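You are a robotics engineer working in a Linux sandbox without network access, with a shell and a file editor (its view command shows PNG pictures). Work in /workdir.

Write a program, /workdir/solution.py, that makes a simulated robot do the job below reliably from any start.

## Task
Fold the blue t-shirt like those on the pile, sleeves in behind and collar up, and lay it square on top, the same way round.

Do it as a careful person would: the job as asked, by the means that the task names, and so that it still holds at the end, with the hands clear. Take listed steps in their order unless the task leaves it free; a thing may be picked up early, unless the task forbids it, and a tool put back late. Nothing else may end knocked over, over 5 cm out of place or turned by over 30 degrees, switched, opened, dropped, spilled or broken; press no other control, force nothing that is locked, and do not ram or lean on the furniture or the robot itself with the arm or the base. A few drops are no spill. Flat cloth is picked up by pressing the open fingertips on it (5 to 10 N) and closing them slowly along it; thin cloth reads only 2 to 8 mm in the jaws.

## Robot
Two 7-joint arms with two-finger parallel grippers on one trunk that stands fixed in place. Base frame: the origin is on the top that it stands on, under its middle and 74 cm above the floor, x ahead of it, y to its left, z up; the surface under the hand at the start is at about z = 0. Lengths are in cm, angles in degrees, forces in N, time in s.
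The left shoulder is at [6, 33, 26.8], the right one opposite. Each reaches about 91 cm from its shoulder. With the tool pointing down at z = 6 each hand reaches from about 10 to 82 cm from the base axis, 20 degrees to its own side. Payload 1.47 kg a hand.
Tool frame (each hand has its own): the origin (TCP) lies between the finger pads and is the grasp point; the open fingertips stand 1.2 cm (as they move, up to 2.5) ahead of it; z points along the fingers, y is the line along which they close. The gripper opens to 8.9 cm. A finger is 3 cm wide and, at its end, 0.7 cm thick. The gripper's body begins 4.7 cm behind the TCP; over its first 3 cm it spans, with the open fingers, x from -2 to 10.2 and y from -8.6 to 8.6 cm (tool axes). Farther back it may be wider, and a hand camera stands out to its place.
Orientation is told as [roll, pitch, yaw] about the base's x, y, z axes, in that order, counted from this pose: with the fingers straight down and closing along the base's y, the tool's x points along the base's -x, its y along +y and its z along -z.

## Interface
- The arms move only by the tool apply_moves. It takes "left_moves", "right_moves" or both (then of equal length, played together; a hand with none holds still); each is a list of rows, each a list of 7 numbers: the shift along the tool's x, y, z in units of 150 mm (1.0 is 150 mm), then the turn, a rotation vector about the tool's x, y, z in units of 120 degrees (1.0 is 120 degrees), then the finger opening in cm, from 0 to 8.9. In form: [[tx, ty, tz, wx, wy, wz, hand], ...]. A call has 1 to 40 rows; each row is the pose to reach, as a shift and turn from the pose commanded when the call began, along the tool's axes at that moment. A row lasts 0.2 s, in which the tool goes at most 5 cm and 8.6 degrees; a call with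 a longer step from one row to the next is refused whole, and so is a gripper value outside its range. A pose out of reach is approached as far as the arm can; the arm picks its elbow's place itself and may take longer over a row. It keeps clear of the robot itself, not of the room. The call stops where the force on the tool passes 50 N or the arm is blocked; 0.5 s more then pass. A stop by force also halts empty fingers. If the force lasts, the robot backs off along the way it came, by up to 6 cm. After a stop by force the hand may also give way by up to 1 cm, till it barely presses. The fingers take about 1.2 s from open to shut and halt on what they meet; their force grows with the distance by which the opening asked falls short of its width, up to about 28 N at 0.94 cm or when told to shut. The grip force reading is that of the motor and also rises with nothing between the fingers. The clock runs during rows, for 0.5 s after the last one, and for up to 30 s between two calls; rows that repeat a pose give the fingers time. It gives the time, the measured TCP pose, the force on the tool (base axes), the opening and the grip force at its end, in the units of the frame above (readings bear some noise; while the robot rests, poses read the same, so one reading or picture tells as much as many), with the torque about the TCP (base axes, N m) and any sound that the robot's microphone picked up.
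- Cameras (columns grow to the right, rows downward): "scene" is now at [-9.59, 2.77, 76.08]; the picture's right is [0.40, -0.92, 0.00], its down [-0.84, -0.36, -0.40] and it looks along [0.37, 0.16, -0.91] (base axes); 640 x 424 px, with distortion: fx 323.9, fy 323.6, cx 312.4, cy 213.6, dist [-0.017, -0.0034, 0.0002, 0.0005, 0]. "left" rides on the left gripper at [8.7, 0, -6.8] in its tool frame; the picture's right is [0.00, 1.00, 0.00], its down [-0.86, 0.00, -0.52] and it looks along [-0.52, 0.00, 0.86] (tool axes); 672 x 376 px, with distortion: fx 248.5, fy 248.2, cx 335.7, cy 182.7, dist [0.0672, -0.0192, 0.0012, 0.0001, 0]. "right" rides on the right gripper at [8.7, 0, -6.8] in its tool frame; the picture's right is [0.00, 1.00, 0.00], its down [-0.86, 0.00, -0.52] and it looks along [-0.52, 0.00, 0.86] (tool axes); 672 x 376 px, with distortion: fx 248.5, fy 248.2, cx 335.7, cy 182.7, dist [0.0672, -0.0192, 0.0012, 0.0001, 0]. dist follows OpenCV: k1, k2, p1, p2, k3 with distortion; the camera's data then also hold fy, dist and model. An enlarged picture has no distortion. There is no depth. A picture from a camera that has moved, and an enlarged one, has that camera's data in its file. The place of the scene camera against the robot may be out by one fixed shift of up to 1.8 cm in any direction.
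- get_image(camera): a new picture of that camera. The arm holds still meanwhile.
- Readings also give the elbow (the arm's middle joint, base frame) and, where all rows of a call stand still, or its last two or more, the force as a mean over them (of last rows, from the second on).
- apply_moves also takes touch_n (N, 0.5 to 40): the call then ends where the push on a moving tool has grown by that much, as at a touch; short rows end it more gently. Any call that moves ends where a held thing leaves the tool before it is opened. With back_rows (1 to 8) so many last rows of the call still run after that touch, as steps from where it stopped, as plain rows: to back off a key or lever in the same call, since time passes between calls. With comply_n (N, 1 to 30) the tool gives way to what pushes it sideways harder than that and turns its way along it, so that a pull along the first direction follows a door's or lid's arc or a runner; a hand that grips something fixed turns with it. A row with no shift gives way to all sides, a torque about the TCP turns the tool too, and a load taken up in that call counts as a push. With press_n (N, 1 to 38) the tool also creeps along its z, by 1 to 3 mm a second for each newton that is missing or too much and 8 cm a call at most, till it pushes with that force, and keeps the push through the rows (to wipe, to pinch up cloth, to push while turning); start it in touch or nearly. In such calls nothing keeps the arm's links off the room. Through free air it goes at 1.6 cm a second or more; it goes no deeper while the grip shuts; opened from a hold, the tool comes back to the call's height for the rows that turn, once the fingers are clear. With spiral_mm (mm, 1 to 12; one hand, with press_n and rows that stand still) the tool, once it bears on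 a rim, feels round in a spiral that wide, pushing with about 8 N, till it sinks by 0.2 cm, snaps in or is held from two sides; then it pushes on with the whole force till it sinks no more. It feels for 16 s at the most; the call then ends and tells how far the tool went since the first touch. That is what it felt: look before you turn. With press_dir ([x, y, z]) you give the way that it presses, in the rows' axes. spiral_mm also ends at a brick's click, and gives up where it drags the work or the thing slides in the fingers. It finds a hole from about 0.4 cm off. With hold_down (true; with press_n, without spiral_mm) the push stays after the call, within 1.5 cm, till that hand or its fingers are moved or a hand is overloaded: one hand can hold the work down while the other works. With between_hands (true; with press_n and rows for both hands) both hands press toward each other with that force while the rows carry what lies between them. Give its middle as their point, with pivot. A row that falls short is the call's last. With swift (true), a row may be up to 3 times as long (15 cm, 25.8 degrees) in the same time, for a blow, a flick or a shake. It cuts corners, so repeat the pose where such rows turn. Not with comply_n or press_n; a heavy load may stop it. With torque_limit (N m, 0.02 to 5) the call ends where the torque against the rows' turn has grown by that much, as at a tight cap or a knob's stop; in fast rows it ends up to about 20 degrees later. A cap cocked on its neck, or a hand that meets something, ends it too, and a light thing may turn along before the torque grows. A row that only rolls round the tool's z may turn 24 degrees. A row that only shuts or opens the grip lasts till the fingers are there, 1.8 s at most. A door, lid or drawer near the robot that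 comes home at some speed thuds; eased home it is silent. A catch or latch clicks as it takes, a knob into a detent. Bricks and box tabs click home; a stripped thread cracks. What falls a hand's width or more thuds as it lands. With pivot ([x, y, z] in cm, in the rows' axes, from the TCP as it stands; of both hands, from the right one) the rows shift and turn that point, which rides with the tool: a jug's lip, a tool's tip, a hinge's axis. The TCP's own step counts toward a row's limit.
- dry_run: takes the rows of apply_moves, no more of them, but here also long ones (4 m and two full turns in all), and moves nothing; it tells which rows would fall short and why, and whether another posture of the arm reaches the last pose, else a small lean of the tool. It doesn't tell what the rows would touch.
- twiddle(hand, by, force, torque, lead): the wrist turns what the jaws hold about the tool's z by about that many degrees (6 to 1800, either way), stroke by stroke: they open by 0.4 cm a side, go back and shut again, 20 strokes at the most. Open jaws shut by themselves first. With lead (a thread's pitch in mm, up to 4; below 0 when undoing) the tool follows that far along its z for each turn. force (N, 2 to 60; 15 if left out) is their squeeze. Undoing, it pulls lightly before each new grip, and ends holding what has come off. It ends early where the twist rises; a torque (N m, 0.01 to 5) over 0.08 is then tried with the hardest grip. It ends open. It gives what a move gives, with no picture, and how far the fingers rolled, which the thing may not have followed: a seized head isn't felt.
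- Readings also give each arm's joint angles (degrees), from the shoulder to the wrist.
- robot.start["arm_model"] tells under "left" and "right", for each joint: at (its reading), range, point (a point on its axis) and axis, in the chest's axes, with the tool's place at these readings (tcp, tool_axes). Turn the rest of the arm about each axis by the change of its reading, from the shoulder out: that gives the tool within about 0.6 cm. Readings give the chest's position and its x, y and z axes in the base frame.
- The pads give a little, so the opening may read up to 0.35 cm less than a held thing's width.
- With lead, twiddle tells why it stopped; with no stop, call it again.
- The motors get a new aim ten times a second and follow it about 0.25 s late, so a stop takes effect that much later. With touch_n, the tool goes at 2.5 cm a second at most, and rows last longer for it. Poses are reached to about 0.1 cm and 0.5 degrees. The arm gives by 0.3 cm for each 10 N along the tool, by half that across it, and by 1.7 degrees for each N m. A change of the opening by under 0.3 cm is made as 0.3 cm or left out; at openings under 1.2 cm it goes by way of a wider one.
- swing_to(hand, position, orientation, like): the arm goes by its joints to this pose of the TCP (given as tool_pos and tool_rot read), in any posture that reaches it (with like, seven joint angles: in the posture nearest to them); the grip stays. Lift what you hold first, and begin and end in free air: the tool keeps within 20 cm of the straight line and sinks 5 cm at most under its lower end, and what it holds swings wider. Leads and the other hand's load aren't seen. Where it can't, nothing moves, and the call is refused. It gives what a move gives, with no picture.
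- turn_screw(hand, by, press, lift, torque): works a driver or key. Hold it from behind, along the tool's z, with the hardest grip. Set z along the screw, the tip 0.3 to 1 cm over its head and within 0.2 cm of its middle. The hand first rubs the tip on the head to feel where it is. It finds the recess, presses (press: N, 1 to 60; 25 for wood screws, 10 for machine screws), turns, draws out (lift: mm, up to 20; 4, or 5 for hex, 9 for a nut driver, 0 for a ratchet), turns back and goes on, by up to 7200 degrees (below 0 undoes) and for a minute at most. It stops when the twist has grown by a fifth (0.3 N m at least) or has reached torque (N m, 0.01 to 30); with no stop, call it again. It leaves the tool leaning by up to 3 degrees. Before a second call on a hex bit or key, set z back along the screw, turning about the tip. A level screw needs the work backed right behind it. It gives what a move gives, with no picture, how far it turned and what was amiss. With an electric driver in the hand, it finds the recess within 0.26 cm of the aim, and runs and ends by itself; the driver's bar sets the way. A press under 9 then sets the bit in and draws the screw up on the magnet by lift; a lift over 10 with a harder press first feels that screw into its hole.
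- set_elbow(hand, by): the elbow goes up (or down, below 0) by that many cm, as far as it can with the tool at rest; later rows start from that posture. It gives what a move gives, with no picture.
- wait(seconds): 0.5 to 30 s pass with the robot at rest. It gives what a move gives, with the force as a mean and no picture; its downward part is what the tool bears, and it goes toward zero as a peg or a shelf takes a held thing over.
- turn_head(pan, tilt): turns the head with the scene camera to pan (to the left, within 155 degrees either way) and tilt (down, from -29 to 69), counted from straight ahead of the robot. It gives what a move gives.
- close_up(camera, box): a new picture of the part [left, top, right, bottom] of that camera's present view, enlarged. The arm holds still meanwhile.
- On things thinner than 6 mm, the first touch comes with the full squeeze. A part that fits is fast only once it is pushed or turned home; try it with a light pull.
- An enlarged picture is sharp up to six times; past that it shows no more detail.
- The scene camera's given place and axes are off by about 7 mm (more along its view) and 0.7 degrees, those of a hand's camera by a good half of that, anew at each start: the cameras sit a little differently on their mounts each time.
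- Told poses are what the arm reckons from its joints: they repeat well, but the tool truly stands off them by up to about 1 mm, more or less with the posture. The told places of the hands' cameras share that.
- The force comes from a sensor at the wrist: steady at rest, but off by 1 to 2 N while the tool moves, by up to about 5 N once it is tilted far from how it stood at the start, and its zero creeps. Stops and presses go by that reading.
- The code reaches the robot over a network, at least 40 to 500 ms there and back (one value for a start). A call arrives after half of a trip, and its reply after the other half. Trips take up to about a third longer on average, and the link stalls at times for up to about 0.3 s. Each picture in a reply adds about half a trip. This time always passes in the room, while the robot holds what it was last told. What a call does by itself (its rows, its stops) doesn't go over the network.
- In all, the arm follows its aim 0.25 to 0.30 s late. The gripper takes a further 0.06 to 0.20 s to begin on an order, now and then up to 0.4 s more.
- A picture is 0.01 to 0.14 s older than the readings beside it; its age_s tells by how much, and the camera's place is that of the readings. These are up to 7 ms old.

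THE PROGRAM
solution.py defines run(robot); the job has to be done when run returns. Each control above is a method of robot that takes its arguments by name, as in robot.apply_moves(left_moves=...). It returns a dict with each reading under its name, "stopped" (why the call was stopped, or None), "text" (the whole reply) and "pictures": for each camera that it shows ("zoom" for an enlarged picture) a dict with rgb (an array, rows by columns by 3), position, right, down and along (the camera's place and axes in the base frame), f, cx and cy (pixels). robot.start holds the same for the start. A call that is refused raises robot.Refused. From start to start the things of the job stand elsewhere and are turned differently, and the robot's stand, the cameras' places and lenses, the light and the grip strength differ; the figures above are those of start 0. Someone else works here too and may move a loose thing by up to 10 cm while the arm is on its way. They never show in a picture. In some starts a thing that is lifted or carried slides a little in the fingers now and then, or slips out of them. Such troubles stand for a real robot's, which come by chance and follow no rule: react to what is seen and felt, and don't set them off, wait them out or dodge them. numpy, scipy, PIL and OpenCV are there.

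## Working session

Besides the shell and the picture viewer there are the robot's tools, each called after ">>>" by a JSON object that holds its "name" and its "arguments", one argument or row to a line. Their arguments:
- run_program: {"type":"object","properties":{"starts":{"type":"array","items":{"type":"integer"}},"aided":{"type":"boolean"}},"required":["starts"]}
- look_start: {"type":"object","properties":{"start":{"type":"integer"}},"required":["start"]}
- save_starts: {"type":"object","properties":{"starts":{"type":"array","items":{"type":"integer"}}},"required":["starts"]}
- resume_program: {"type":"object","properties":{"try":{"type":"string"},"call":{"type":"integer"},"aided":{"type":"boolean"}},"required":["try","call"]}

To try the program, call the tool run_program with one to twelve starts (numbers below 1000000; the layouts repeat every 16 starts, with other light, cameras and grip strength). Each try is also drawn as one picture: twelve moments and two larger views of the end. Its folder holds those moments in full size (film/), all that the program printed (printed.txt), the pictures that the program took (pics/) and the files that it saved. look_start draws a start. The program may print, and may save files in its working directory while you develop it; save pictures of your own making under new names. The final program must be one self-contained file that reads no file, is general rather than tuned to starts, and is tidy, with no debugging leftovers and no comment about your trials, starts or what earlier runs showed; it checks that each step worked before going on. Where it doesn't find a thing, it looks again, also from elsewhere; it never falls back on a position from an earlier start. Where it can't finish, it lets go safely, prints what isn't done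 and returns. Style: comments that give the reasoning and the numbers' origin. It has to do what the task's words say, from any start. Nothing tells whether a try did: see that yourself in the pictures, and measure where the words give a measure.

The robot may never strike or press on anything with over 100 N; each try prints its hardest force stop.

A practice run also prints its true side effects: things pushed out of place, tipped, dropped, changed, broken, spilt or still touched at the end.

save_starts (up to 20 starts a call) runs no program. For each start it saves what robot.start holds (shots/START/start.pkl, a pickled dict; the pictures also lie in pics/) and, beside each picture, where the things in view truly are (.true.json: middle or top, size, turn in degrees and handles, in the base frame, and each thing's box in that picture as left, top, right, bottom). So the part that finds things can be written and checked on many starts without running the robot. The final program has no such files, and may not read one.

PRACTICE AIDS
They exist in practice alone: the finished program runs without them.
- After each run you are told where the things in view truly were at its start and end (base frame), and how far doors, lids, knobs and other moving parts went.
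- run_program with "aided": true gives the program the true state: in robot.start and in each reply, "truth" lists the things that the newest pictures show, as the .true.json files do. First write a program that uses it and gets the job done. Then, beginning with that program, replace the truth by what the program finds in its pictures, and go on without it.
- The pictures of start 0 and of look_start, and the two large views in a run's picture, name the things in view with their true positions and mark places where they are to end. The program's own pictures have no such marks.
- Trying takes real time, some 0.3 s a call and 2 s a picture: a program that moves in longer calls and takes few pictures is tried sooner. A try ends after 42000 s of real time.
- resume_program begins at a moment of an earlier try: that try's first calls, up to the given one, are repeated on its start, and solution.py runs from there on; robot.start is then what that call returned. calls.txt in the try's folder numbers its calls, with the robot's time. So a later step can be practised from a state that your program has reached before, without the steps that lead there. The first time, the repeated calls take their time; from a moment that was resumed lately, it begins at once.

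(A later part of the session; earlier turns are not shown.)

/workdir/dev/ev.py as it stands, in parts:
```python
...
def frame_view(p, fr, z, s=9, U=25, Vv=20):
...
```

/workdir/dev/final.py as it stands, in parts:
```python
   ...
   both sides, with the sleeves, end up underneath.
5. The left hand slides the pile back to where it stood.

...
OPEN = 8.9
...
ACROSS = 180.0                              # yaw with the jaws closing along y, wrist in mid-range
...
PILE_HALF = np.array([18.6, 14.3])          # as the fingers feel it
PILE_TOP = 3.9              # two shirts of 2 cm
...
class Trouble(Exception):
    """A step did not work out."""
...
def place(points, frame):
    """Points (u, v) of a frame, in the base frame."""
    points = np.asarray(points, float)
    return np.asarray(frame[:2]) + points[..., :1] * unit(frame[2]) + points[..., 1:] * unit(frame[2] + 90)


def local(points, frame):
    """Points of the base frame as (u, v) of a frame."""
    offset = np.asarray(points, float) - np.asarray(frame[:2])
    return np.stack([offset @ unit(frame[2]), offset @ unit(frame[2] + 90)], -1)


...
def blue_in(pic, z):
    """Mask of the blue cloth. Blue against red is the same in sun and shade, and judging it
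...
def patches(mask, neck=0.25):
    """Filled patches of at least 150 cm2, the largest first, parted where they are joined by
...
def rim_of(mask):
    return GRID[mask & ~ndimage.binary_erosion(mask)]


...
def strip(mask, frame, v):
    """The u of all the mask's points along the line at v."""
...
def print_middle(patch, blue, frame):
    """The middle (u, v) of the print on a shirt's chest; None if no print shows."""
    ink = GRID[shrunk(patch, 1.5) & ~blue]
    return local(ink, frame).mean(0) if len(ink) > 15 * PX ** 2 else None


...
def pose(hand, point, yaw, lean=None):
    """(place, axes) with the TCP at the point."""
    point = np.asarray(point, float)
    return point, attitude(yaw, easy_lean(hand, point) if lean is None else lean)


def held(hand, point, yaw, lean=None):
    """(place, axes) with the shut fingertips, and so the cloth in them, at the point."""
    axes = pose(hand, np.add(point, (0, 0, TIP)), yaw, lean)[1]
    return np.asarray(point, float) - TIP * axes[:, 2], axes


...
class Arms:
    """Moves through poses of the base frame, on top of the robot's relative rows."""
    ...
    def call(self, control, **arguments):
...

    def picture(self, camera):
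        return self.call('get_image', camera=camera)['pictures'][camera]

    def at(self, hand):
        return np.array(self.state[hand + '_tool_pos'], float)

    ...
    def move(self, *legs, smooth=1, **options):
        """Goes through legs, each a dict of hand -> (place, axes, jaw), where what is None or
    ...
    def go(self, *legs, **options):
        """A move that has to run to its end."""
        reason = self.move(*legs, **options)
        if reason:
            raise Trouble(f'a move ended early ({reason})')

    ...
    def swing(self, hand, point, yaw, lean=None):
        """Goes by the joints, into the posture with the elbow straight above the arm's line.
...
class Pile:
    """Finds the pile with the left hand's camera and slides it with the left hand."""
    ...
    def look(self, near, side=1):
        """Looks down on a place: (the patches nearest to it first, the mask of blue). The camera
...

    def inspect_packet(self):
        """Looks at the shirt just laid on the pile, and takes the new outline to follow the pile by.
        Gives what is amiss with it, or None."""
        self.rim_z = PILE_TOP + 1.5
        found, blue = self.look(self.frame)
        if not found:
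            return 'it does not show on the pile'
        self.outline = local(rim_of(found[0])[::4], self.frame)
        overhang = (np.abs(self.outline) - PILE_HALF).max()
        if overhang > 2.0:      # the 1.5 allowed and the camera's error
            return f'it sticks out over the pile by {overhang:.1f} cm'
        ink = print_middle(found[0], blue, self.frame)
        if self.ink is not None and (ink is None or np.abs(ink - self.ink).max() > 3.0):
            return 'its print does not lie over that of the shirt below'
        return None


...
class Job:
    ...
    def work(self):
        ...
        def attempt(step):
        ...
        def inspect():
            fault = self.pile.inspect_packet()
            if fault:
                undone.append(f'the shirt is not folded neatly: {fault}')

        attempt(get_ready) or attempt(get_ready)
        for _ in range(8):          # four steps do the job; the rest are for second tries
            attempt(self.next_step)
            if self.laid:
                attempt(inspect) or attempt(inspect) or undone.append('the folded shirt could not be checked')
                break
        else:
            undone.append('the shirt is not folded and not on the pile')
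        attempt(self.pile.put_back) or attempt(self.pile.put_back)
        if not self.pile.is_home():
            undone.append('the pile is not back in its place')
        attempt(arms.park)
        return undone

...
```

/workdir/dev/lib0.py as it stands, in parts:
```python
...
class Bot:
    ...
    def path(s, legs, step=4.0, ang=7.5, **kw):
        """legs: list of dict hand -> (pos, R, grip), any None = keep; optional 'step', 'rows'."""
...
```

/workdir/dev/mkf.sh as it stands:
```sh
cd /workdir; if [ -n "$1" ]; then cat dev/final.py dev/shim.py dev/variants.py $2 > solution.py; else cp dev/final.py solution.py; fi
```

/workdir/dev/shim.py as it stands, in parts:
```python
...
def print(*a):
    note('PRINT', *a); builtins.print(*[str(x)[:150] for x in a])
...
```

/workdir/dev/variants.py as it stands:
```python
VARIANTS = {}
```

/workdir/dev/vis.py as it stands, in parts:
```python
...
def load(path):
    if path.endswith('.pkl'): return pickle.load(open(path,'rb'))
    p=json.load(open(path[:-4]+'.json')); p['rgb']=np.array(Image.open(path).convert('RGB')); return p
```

View /tmp/m.png

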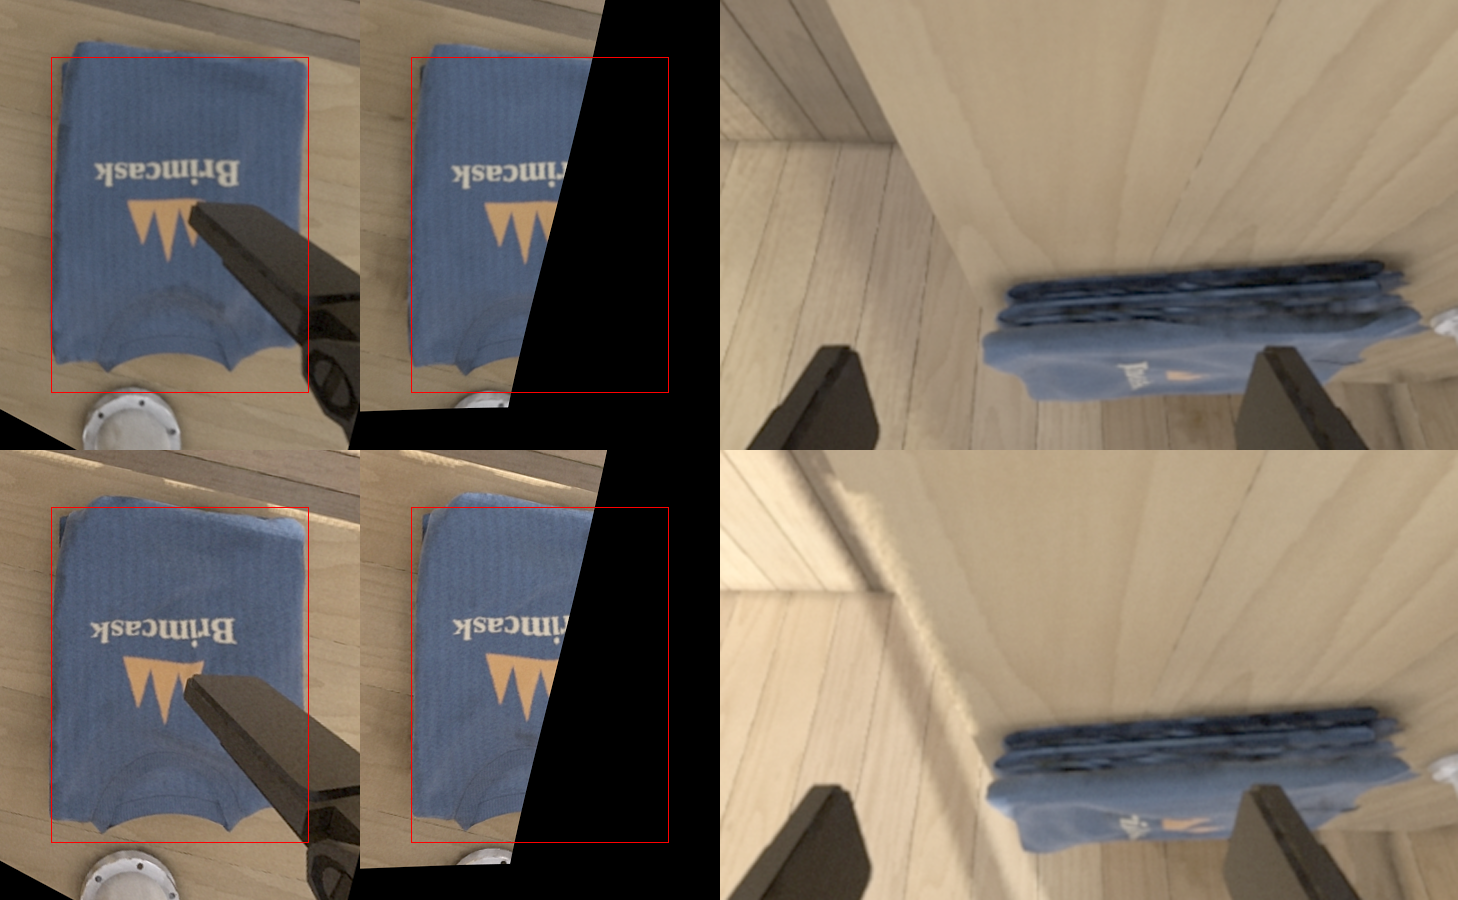

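```bash
cd /workdir && cat > dev/res4.py <<'E'


# ---- dev: pats on the laid packet
def run(robot):
    A = Arms(robot); fr = np.array([38.0, 35.6, 13.0])
    def report(name):
        A.swing('left', (42, 35, 44), 270, (0, 19)); A.call('wait', seconds=1.0)
        r = A.call('get_image', camera='left')
        t = [t for t in r['truth'] if t['name'] == 'blue t-shirt'][0]; c = np.array(t['corners'])
        print(name, 'top', t['top_z'], 'mid z', t['centre'][2], np.c_[local(c[:, :2], fr), c[:, 2]].round(1).tolist())
    def pat(uv, jaw, yaw, force, drag=None):
        p = place(uv, fr)
        A.swing('left', (*p, 17), yaw + fr[2])
        A.go({'left': (*pose('left', (*p, 10.5), yaw + fr[2], (0, 0)), jaw)})
        A.move({'left': (), 'rows': 10}, press_n=force); print('  down at', A.at('left').round(1), A.state['left_wrist_force'])
        if drag is not None:
            A.move({'left': (A.at('left') + (*place(drag, (0, 0, fr[2])), 0),), 'step': 0.7}, press_n=force)
        A.go({'left': (A.at('left') + (0, 0, 9),), 'step': 2.5})
    report('before')
    for args in PATS:
        pat(*args); report(args)
E
cat dev/final.py dev/res4.py > solution.py; echo "PATS=[((16.5,9.5),0.0,180,5.0),((16.5,8),4.0,180,8.0),((14,9),3.0,270,4.0,(0,3)),((15,6),6.0,180,4.0,(-2,0))]" >> solution.py
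```

```text
(no output)
```

>>> {"name": "resume_program", "arguments": {
  "try": "064_start73609",
  "call": 64,
  "aided": true
}}

```text
start 73609: the program ran to its end; ended at 185 s after 33 calls; force stops 0; side effects: staff pile was pushed out of place; picture: runs/067_start73609/film.png
truly, at the start (base frame, cm): blue t-shirt middle [28.1, -3.6, 0.8], its own corners (two of the hem, then the upper outer ends) [[47.2, -21.6, 1.6], [40.2, 13.8, 1.6], [10.4, 20.7, 0.3], [21.2, -18.7, 0.9]], the middle of its top edge [10.6, -10.8, 0.6], 55% lying open
truly, at the end (base frame, cm): blue t-shirt middle [40.4, 36.6, 5.1], its own corners (two of the hem, then the upper outer ends) [[33.2, 25.1, 5.4], [33.4, 32.6, 4.5], [34.1, 26.8, 4.0], [33.4, 38.4, 5.0]], the middle of its top edge [21.6, 33.0, 4.1], 30% lying open; folded blue t-shirt middle [38.1, 35.7, 2.9], turned 103.0 degrees; folded blue t-shirt middle [36.7, 35.1, 0.9], turned 100.0 degrees
before top 8.5 mid z 5.2 [[17.9, -12.8, 5.3], [18.6, 11.6, 6.2], [-16.4, 14.3, 4.9], [-14.8, -13.1, 5.3]]
  down at [51.9 48.6  8.4] [-0.1, -0.1, 0.6]
((16.5, 9.5), 0.0, 180, 5.0) top 7.8 mid z 5.2 [[17.9, -12.8, 5.4], [18.7, 11.9, 5.8], [-16.4, 14.3, 4.8], [-14.8, -13.1, 5.3]]
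  down at [52.3 47.1  7.7] [0.6, -0.4, 2.7]
((16.5, 8), 4.0, 180, 8.0) top 7.6 mid z 5.1 [[17.9, -12.8, 5.4], [18.8, 12.0, 5.6], [-16.4, 14.3, 4.8], [-14.8, -13.1, 5.3]]
  down at [49.7 47.5  8.9] [-0.1, 0.2, 0.1]
((14, 9), 3.0, 270, 4.0, (0, 3)) top 7.8 mid z 5.1 [[17.8, -12.5, 5.6], [19.2, 12.2, 6.5], [-16.4, 14.5, 4.3], [-14.2, -13.4, 4.8]]
  down at [51.3 44.7  8.8] [-0.2, -0.3, 0.0]
((15, 6), 6.0, 180, 4.0, (-2, 0)) top 7.8 mid z 5.1 [[17.8, -12.5, 5.6], [19.2, 12.1, 6.6], [-16.4, 14.5, 4.3], [-14.2, -13.4, 4.8]]
```

```bash
cd /workdir && sh dev/mkf.sh; cat > dev/c5.py <<'E'
import sys, glob; sys.path.insert(0,'/workdir/dev')
from vis import *
from ev import frame_view
rows=[]
for r in sys.argv[1:]:
    d=glob.glob(f'runs/{r}_*')[0]
    rows.append([frame_view(load(f),(38,35.6,13),5.5) for f in sorted(glob.glob(d+'/pics/*_left.png'))[1:]])
n=max(map(len,rows))
Image.fromarray(np.vstack([np.hstack(r+[r[0]*0]*(n-len(r))) for r in rows])).save('/tmp/m.png')
E
rm -f /tmp/m.png; python3 dev/c5.py 067
```

```text
(no output)
```

View /tmp/m.png

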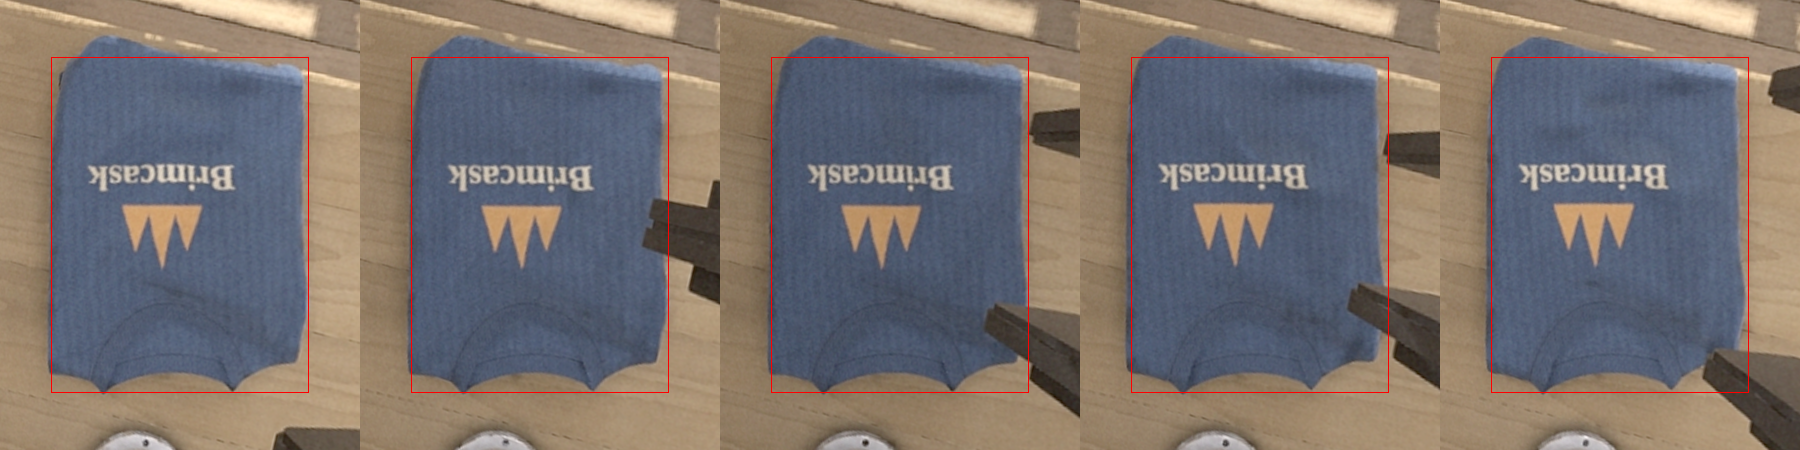

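```bash
cd /workdir && cat > dev/res4.py <<'E'


# ---- dev: pats on the laid packet
def run(robot):
    A = Arms(robot); fr = np.array([38.0, 35.6, 13.0])
    def report(name):
        A.swing('left', (55, 44.5, 30), 270, (0, 19)); A.go({'left': (None, None, OPEN)})
        r = A.call('get_image', camera='left')
        t = [t for t in r['truth'] if t['name'] == 'blue t-shirt'][0]; c = np.array(t['corners'])
        m = patches(blue_in(r['pictures']['left'], 6.0))[0]
        print(name, 'top', t['top_z'], np.c_[local(c[:, :2], fr), c[:, 2]].round(1).tolist()[:2],
              [round(float(strip(m, fr, v).max()), 1) for v in (12, 9, 5, 0, -5, -10)])
    def stroke(jaw, yaw, *points):
        ps = [(*place(p[:2], fr), p[2]) for p in points]
        A.swing('left', (*ps[0][:2], 17), yaw + fr[2])
        A.go({'left': (*pose('left', ps[0], yaw + fr[2]), jaw)})
        print('  ', A.move(*[{'left': pose('left', p, yaw + fr[2]), 'step': 1.5} for p in ps[1:]], touch_n=4.0), A.at('left').round(1), A.state['left_wrist_force'], A.state['left_tool_rot'])
        A.go({'left': (A.at('left') + (*place((BACK if len(ps) > 2 else 0, 0), (0, 0, fr[2])), 0.3),)}, {'left': (A.at('left') + (0, 0, 9),), 'step': 2.5})
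    report('before')
    for args in STROKES:
        stroke(*args); report(args)
BACK = 2
E
cat dev/final.py dev/res4.py > solution.py; echo "STROKES=[(5.0,180,(24,9,10),(24,9,6.4),(19.0,9,6.4)),(5.0,180,(16,8.5,11),(16,8.5,6.0)),(5.0,180,(24,9,10),(24,9,6.4),(18.0,9,6.4))]" >> solution.py
```

```text
(no output)
```

>>> {"name": "resume_program", "arguments": {
  "try": "064_start73609",
  "call": 64,
  "aided": true
}}

```text
start 73609: the program ran to its end; ended at 177 s after 24 calls; force stops 0; side effects: staff pile was pushed out of place; picture: runs/068_start73609/film.png
truly, at the start (base frame, cm): blue t-shirt middle [28.1, -3.6, 0.8], its own corners (two of the hem, then the upper outer ends) [[47.2, -21.6, 1.6], [40.2, 13.8, 1.6], [10.4, 20.7, 0.3], [21.2, -18.7, 0.9]], the middle of its top edge [10.6, -10.8, 0.6], 55% lying open
truly, at the end (base frame, cm): blue t-shirt middle [40.4, 36.3, 5.1], its own corners (two of the hem, then the upper outer ends) [[33.2, 25.0, 5.3], [33.3, 32.6, 4.5], [34.1, 26.8, 4.1], [33.4, 38.3, 5.1]], the middle of its top edge [21.7, 32.8, 4.1], 29% lying open; folded blue t-shirt middle [38.1, 35.7, 2.9], turned 103.0 degrees; folded blue t-shirt middle [36.7, 35.1, 0.9], turned 100.0 degrees
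before top 8.5 [[17.9, -12.8, 5.3], [18.6, 11.6, 6.2]] [17.5, 19.7, 19.6, 18.7, 17.8, 17.3]
   None [54.5 48.7  6.4] [0.4, 0.2, 0.2] [0.2, -0.1, -167.0]
(5.0, 180, (24, 9, 10), (24, 9, 6.4), (19.0, 9, 6.4)) top 8.4 [[17.9, -12.8, 5.3], [18.3, 11.6, 6.1]] [17.5, 19.4, 19.1, 18.4, 17.9, 17.3]
   stopped in row 4 (left hand): the force on the tool changed by as much as was asked; the commanded pose now lies on the row's line, as far along as the tool got [51.7 47.4  7.6] [1.0, 0.1, 1.7] [0.3, 0.1, -167.0]
(5.0, 180, (16, 8.5, 11), (16, 8.5, 6.0)) top 7.6 [[17.9, -12.8, 5.4], [18.9, 11.9, 5.4]] [18.5, 20.0, 19.7, 18.7, 18.1, 17.3]
   None [53.5 48.4  6.4] [0.8, 0.1, 0.2] [0.0, 0.1, -167.0]
(5.0, 180, (24, 9, 10), (24, 9, 6.4), (18.0, 9, 6.4)) top 7.9 [[17.9, -12.8, 5.4], [17.2, 12.7, 5.9]] [17.7, 19.4, 19.1, 18.4, 18.1, 17.3]
```

>>> {"name": "resume_program", "arguments": {
  "try": "064_start998410",
  "call": 72,
  "aided": true
}}

```text
start 998410: the program ran to its end; ended at 205 s after 24 calls; force stops 0; side effects: staff pile was pushed out of place; picture: runs/069_start998410/film.png
truly, at the start (base frame, cm): blue t-shirt middle [27.5, -4.9, 0.8], its own corners (two of the hem, then the upper outer ends) [[47.8, -21.4, 1.6], [38.3, 13.4, 1.6], [7.9, 18.0, 0.3], [21.7, -20.5, 0.9]], the middle of its top edge [10.6, -13.4, 0.6], 55% lying open
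truly, at the end (base frame, cm): blue t-shirt middle [40.0, 36.4, 5.1], its own corners (two of the hem, then the upper outer ends) [[28.5, 28.1, 4.2], [30.7, 35.3, 4.5], [33.1, 27.9, 4.0], [33.0, 39.1, 4.9]], the middle of its top edge [21.5, 32.4, 4.1], 29% lying open; folded blue t-shirt middle [37.9, 35.5, 2.9], turned 103.0 degrees; folded blue t-shirt middle [36.6, 35.1, 0.9], turned 101.0 degrees
before top 8.0 [[18.0, -13.4, 5.2], [20.0, 11.4, 6.9]] [19.5, 19.9, 19.3, 18.8, 18.3, 18.1]
   None [54.5 48.6  6.4] [-0.1, -0.4, 0.0] [-0.1, 0.1, -167.1]
(5.0, 180, (24, 9, 10), (24, 9, 6.4), (19.0, 9, 6.4)) top 8.0 [[18.1, -13.3, 5.2], [19.3, 11.0, 6.8]] [18.5, 19.4, 18.9, 18.8, 18.3, 18.1]
   stopped in row 4 (left hand): the force on the tool changed by as much as was asked; the commanded pose now lies on the row's line, as far along as the tool got [51.8 47.5  7.4] [-0.1, -0.6, 2.5] [0.1, 0.1, -166.9]
(5.0, 180, (16, 8.5, 11), (16, 8.5, 6.0)) top 7.5 [[18.1, -13.3, 5.3], [19.6, 11.5, 5.6]] [19.5, 19.7, 19.3, 18.9, 18.3, 18.1]
   None [53.5 48.4  6.3] [0.1, -0.4, -0.1] [0.2, 0.4, -166.6]
(5.0, 180, (24, 9, 10), (24, 9, 6.4), (18.0, 9, 6.4)) top 8.0 [[18.1, -13.3, 5.3], [18.3, 11.4, 5.4]] [18.2, 18.7, 18.5, 18.5, 18.2, 18.0]
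```

```bash
cd /workdir && sh dev/mkf.sh; rm -f /tmp/m.png; python3 dev/c5.py 068 069
```

```text
(no output)
```

View /tmp/m.png

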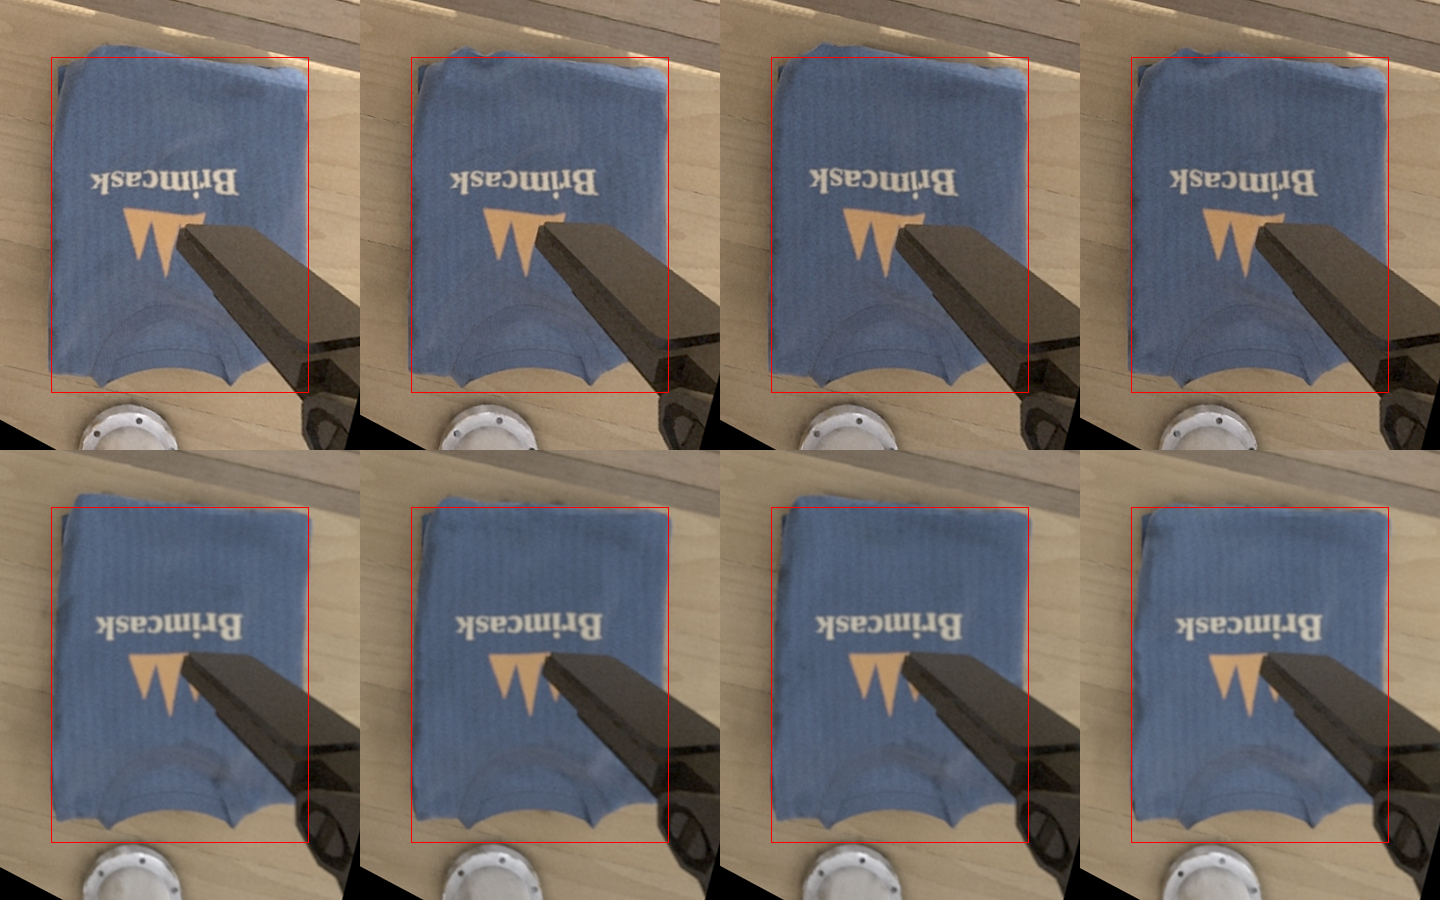

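```bash
cd /workdir && cat dev/final.py dev/res4.py > solution.py; echo "STROKES=[(3.0,180,(24,9,10),(24,9,6.5),(17.8,9,6.5)),(4.0,180,(16,9.5,11),(16,9.5,6.0)),(3.0,180,(24,9,10),(24,9,6.5),(18.3,9,6.5)),(4.0,180,(16,-9.5,11),(16,-9.5,6.0)),(4.0,180,(16.5,9.5,11),(16.5,9.5,6.0))]" >> solution.py
```

```text
(no output)
```

>>> {"name": "resume_program", "arguments": {
  "try": "064_start73609",
  "call": 64,
  "aided": true
}}

```text
start 73609: the program ran to its end; ended at 202 s after 38 calls; force stops 0; side effects: staff pile was pushed out of place; picture: runs/070_start73609/film.png
truly, at the start (base frame, cm): blue t-shirt middle [28.1, -3.6, 0.8], its own corners (two of the hem, then the upper outer ends) [[47.2, -21.6, 1.6], [40.2, 13.8, 1.6], [10.4, 20.7, 0.3], [21.2, -18.7, 0.9]], the middle of its top edge [10.6, -10.8, 0.6], 55% lying open
truly, at the end (base frame, cm): blue t-shirt middle [40.4, 36.3, 5.1], its own corners (two of the hem, then the upper outer ends) [[33.2, 25.0, 5.3], [33.3, 32.6, 4.5], [34.1, 26.8, 4.1], [33.4, 38.3, 5.0]], the middle of its top edge [21.6, 32.8, 4.1], 29% lying open; folded blue t-shirt middle [38.1, 35.7, 2.9], turned 103.0 degrees; folded blue t-shirt middle [36.7, 35.1, 0.9], turned 100.0 degrees
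before top 8.5 [[17.9, -12.8, 5.3], [18.6, 11.6, 6.2]] [17.5, 19.7, 19.6, 18.7, 17.8, 17.3]
   None [53.2 48.4  6.5] [0.4, 0.4, 0.1] [0.0, 0.2, -167.0]
(3.0, 180, (24, 9, 10), (24, 9, 6.5), (17.8, 9, 6.5)) top 8.7 [[17.9, -12.8, 5.3], [18.0, 11.7, 6.2]] [17.4, 18.9, 19.1, 18.3, 17.9, 17.3]
   stopped in row 4 (left hand): the force on the tool changed by as much as was asked; the commanded pose now lies on the row's line, as far along as the tool got [51.5 48.4  7.6] [0.5, -0.2, 2.7] [0.1, 0.4, -166.9]
(4.0, 180, (16, 9.5, 11), (16, 9.5, 6.0)) top 7.6 [[17.9, -12.8, 5.3], [17.4, 12.7, 5.7]] [18.0, 19.5, 19.5, 18.6, 18.1, 17.3]
   None [53.8 48.5  6.5] [0.6, 0.2, 0.2] [0.0, 0.3, -167.0]
(3.0, 180, (24, 9, 10), (24, 9, 6.5), (18.3, 9, 6.5)) top 8.3 [[17.9, -12.8, 5.3], [16.9, 12.6, 6.1]] [17.5, 18.1, 18.5, 18.2, 17.9, 17.3]
   stopped in row 4 (left hand): the force on the tool changed by as much as was asked; the commanded pose now lies on the row's line, as far along as the tool got [55.8 29.9  7.5] [0.4, -0.2, 2.5] [-0.2, 0.4, -167.0]
(4.0, 180, (16, -9.5, 11), (16, -9.5, 6.0)) top 8.3 [[17.9, -12.8, 4.7], [17.0, 12.6, 6.1]] [16.7, 18.0, 18.6, 18.4, 18.1, 17.7]
   stopped in row 4 (left hand): the force on the tool changed by as much as was asked; the commanded pose now lies on the row's line, as far along as the tool got [52.  48.5  7.6] [0.5, -0.4, 2.4] [0.0, 0.5, -167.0]
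(4.0, 180, (16.5, 9.5, 11), (16.5, 9.5, 6.0)) top 7.5 [[17.9, -12.8, 4.7], [17.2, 12.8, 5.6]] [17.5, 19.0, 19.2, 18.7, 18.2, 17.7]
```

>>> {"name": "resume_program", "arguments": {
  "try": "064_start998410",
  "call": 72,
  "aided": true
}}

```text
start 998410: the program ran to its end; ended at 231 s after 38 calls; force stops 0; side effects: staff pile was pushed out of place; picture: runs/071_start998410/film.png
truly, at the start (base frame, cm): blue t-shirt middle [27.5, -4.9, 0.8], its own corners (two of the hem, then the upper outer ends) [[47.8, -21.4, 1.6], [38.3, 13.4, 1.6], [7.9, 18.0, 0.3], [21.7, -20.5, 0.9]], the middle of its top edge [10.6, -13.4, 0.6], 55% lying open
truly, at the end (base frame, cm): blue t-shirt middle [40.0, 36.5, 5.0], its own corners (two of the hem, then the upper outer ends) [[28.5, 28.1, 4.2], [30.7, 35.3, 4.5], [33.1, 27.9, 4.0], [33.0, 39.2, 4.9]], the middle of its top edge [21.5, 32.4, 4.1], 30% lying open; folded blue t-shirt middle [37.9, 35.5, 2.9], turned 103.0 degrees; folded blue t-shirt middle [36.6, 35.1, 0.9], turned 101.0 degrees
before top 8.0 [[18.0, -13.4, 5.2], [20.0, 11.4, 6.9]] [19.5, 19.9, 19.3, 18.8, 18.3, 18.1]
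   None [53.3 48.4  6.5] [0.3, -0.2, -0.1] [0.0, 0.0, -167.2]
(3.0, 180, (24, 9, 10), (24, 9, 6.5), (17.8, 9, 6.5)) top 8.0 [[18.1, -13.3, 5.2], [19.0, 11.1, 6.9]] [18.5, 19.0, 18.8, 18.6, 18.2, 18.0]
   stopped in row 4 (left hand): the force on the tool changed by as much as was asked; the commanded pose now lies on the row's line, as far along as the tool got [51.5 48.5  7.6] [-0.1, -0.4, 1.7] [0.3, 0.1, -167.0]
(4.0, 180, (16, 9.5, 11), (16, 9.5, 6.0)) top 7.4 [[18.1, -13.3, 5.2], [19.5, 11.4, 5.7]] [19.2, 19.5, 19.2, 18.7, 18.3, 18.1]
   None [53.8 48.5  6.5] [0.2, -0.3, 0.0] [-0.2, 0.0, -167.0]
(3.0, 180, (24, 9, 10), (24, 9, 6.5), (18.3, 9, 6.5)) top 7.7 [[18.1, -13.3, 5.3], [19.0, 11.3, 6.1]] [18.8, 19.0, 18.8, 18.7, 18.3, 18.1]
   stopped in row 4 (left hand): the force on the tool changed by as much as was asked; the commanded pose now lies on the row's line, as far along as the tool got [55.8 29.9  7.4] [-0.3, -0.7, 2.7] [0.3, 0.3, -167.0]
(4.0, 180, (16, -9.5, 11), (16, -9.5, 6.0)) top 7.7 [[17.8, -13.7, 5.6], [19.0, 11.3, 6.1]] [18.8, 19.0, 18.9, 18.7, 18.5, 18.2]
   stopped in row 4 (left hand): the force on the tool changed by as much as was asked; the commanded pose now lies on the row's line, as far along as the tool got [52.1 48.6  7.3] [0.1, -0.9, 2.4] [0.0, 0.1, -166.9]
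(4.0, 180, (16.5, 9.5, 11), (16.5, 9.5, 6.0)) top 7.5 [[17.8, -13.7, 5.6], [18.3, 12.4, 4.9]] [19.0, 19.6, 19.2, 18.8, 18.6, 18.2]
```

```bash
cd /workdir && sh dev/mkf.sh; rm -f /tmp/m.png; python3 dev/c5.py 070 071; python3 -c "
from PIL import Image
i=Image.open('/tmp/m.png'); i.resize((i.width*3//4,i.height*3//4),Image.LANCZOS).save('/tmp/m.png')"
```

```text
(no output)
```

View /tmp/m.png

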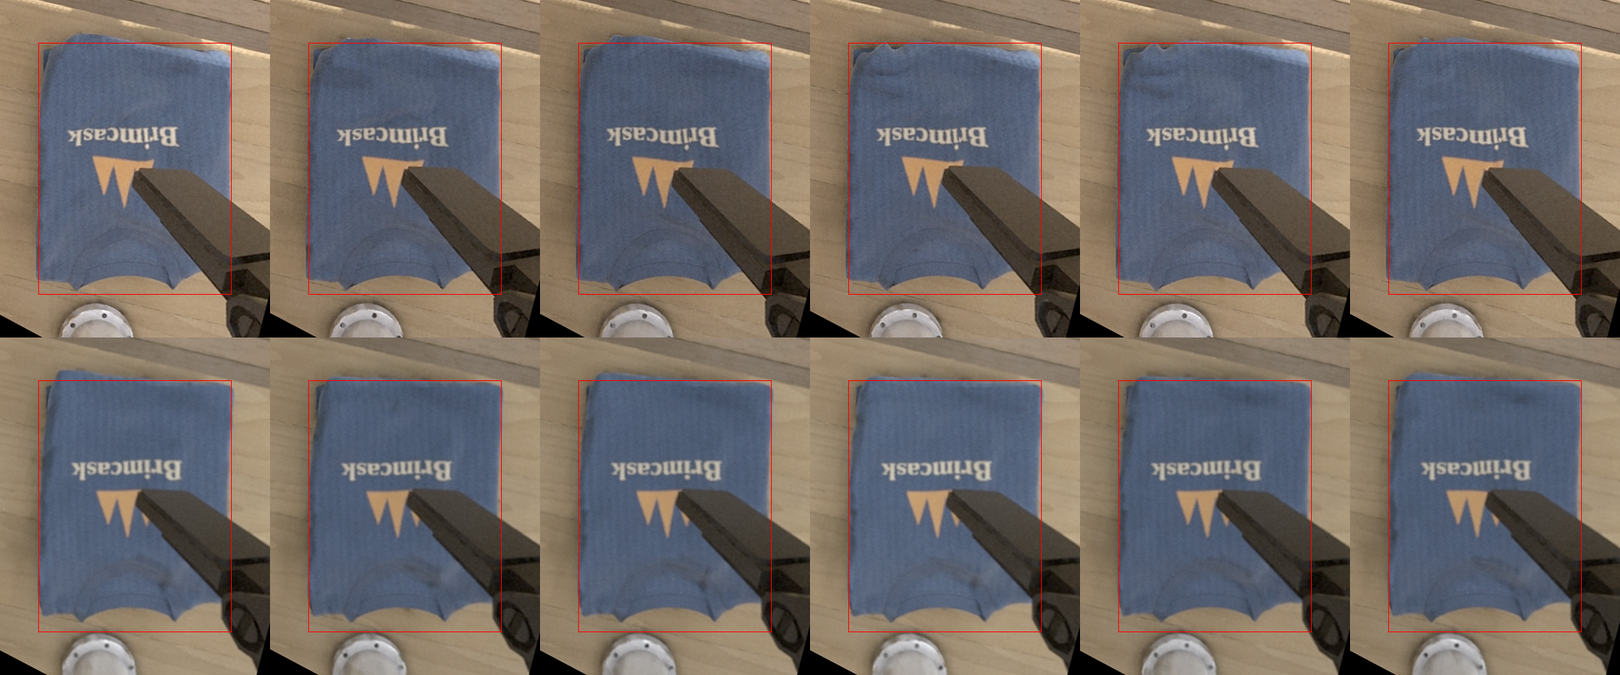

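```bash
cd /workdir && python3 - <<'E'
s=open('dev/final.py').read()
old=s[s.index("    def inspect_packet(self):"):s.index("        overhang = (np.abs(self.outline)")]
new='''    def look_at_packet(self):
        """Looks at the shirt just laid on the pile, and takes the new outline to follow the pile by.
        Gives the middle of its print."""
        self.rim_z = PILE_TOP + 1.5
        found, blue = self.look(self.frame)
        if not found:
            raise Trouble('the shirt does not show on the pile')
        self.outline = local(rim_of(found[0])[::4], self.frame)
        return print_middle(found[0], blue, self.frame)

    def tidy_corner(self):
        """Where the left fold crosses the half fold, a doubled edge is bent once more, and that corner
        stands up and out. If it overhangs, the fingers nudge it in; it springs back by about 2 cm.
        Then they pat it down. The path gives the fingertips' u and their height over the pile."""
        arms, yaw = self.arms, ACROSS + self.frame[2]
        self.look_at_packet()
        path = [(15.8, 5.0), (15.8, 0.0)]
        if self.outline[:, 0].max() > PILE_HALF[0] + 0.5:
            path = [(23.5, 5.0), (23.5, 0.3), (17.3, 0.3), (19.5, 0.6), (19.5, 5.0)] + path
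        poses = [held('left', (*place((u, 9.3), self.frame), PILE_TOP + height), yaw) for u, height in path]
        arms.swing('left', (*poses[0][0][:2], 17), yaw)
        arms.go({'left': (*poses[0], 3.5)})     # two fingers so far apart span the corner
        arms.move(*[{'left': goal, 'step': 1.5} for goal in poses[1:]], touch_n=4.0)
        arms.go({'left': (arms.at('left') + (0, 0, 9),), 'step': 2.5}, {'left': (None, None, OPEN)})

    def inspect_packet(self):
        """Gives what is amiss with the shirt on the pile, or None."""
        ink = self.look_at_packet()
'''
s=s.replace(old,new)
s=s.replace("""        ink = print_middle(found[0], blue, self.frame)
        if self.ink is not None and (ink""","""        if self.ink is not None and (ink""")
s=s.replace("""            if self.laid:
                attempt(inspect)""","""            if self.laid:
                attempt(self.pile.tidy_corner)
                attempt(inspect)""")
s=s.replace("""5. The left hand slides the pile back to where it stood.""","""5. The left hand pats down the thickest corner and slides the pile back to where it stood.""")
open('dev/final.py','w').write(s)
E
diff dev/final_064.py dev/final.py; awk 'length>120' dev/final.py | wc -l; sh dev/mkf.sh; timeout 500 python3 dev/replay.py 1 runs/038_start109 | tail -5; rm -f log.txt
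cat > dev/wrap5.py <<'E'


# ---- dev: truth round the tidy step
_look = Pile.look_at_packet
def look_at_packet(self):
    ink = _look(self); T = self.arms.state.get('truth', [])
    pile = [t for t in T if t['name'].startswith('folded') and t['centre'][2] > 2]
    fr = np.r_[pile[0]['centre'][:2], pile[0]['yaw'] - 90] if pile else self.frame - (0.3, 0, 0)
    for t in T:
        if t['name'] == 'blue t-shirt':
            c = np.array(t['corners'])
            print('top', t['top_z'], 'seen far %.1f' % self.outline[:, 0].max(), 'FR FL NL NR', np.c_[local(c[:, :2], fr), c[:, 2]].round(1).ravel().tolist(), bool(pile))
    return ink
Pile.look_at_packet = look_at_packet
E
cat dev/final.py dev/wrap5.py > solution.py; grep -n "def call" -A8 dev/final.py
```

```text
12c12
< 5. The left hand slides the pile back to where it stood.
---
> 5. The left hand pats down the thickest corner and slides the pile back to where it stood.
635c635
<     def inspect_packet(self):
---
>     def look_at_packet(self):
637c637
<         Gives what is amiss with it, or None."""
---
>         Gives the middle of its print."""
641c641
<             return 'it does not show on the pile'
---
>             raise Trouble('the shirt does not show on the pile')
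642a643,662
>         return print_middle(found[0], blue, self.frame)
> 
>     def tidy_corner(self):
>         """Where the left fold crosses the half fold, a doubled edge is bent once more, and that corner
>         stands up and out. If it overhangs, the fingers nudge it in; it springs back by about 2 cm.
>         Then they pat it down. The path gives the fingertips' u and their height over the pile."""
>         arms, yaw = self.arms, ACROSS + self.frame[2]
>         self.look_at_packet()
>         path = [(15.8, 5.0), (15.8, 0.0)]
>         if self.outline[:, 0].max() > PILE_HALF[0] + 0.5:
>             path = [(23.5, 5.0), (23.5, 0.3), (17.3, 0.3), (19.5, 0.6), (19.5, 5.0)] + path
>         poses = [held('left', (*place((u, 9.3), self.frame), PILE_TOP + height), yaw) for u, height in path]
>         arms.swing('left', (*poses[0][0][:2], 17), yaw)
>         arms.go({'left': (*poses[0], 3.5)})     # two fingers so far apart span the corner
>         arms.move(*[{'left': goal, 'step': 1.5} for goal in poses[1:]], touch_n=4.0)
>         arms.go({'left': (arms.at('left') + (0, 0, 9),), 'step': 2.5}, {'left': (None, None, OPEN)})
> 
>     def inspect_packet(self):
>         """Gives what is amiss with the shirt on the pile, or None."""
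>         ink = self.look_at_packet()
646d665
<         ink = print_middle(found[0], blue, self.frame)
976a996
>                 attempt(self.pile.tidy_corner)
0
[] sim 146
358:    def call(self, control, **arguments):
359-        try:
360-            reply = getattr(self.robot, control)(**arguments)
361-        except self.robot.Refused as refusal:
362-            raise Trouble(f'{control} was refused: {refusal}') from None
363-        if 'left_tool_pos' in reply:
364-            self.state = reply
365-        return reply
366-
```

```bash
cd /workdir && python3 - <<'E'
s=open('dev/wrap5.py').read()
s=s.replace("T = self.arms.state.get('truth', [])","T = self.arms.truth")
s+='''def picture(self, camera):
    r = self.call('get_image', camera=camera); self.truth = r.get('truth', [])
    return r['pictures'][camera]
Arms.picture = picture
'''
open('dev/wrap5.py','w').write(s)
E
cat dev/final.py dev/wrap5.py > solution.py
```

```text
(no output)
```

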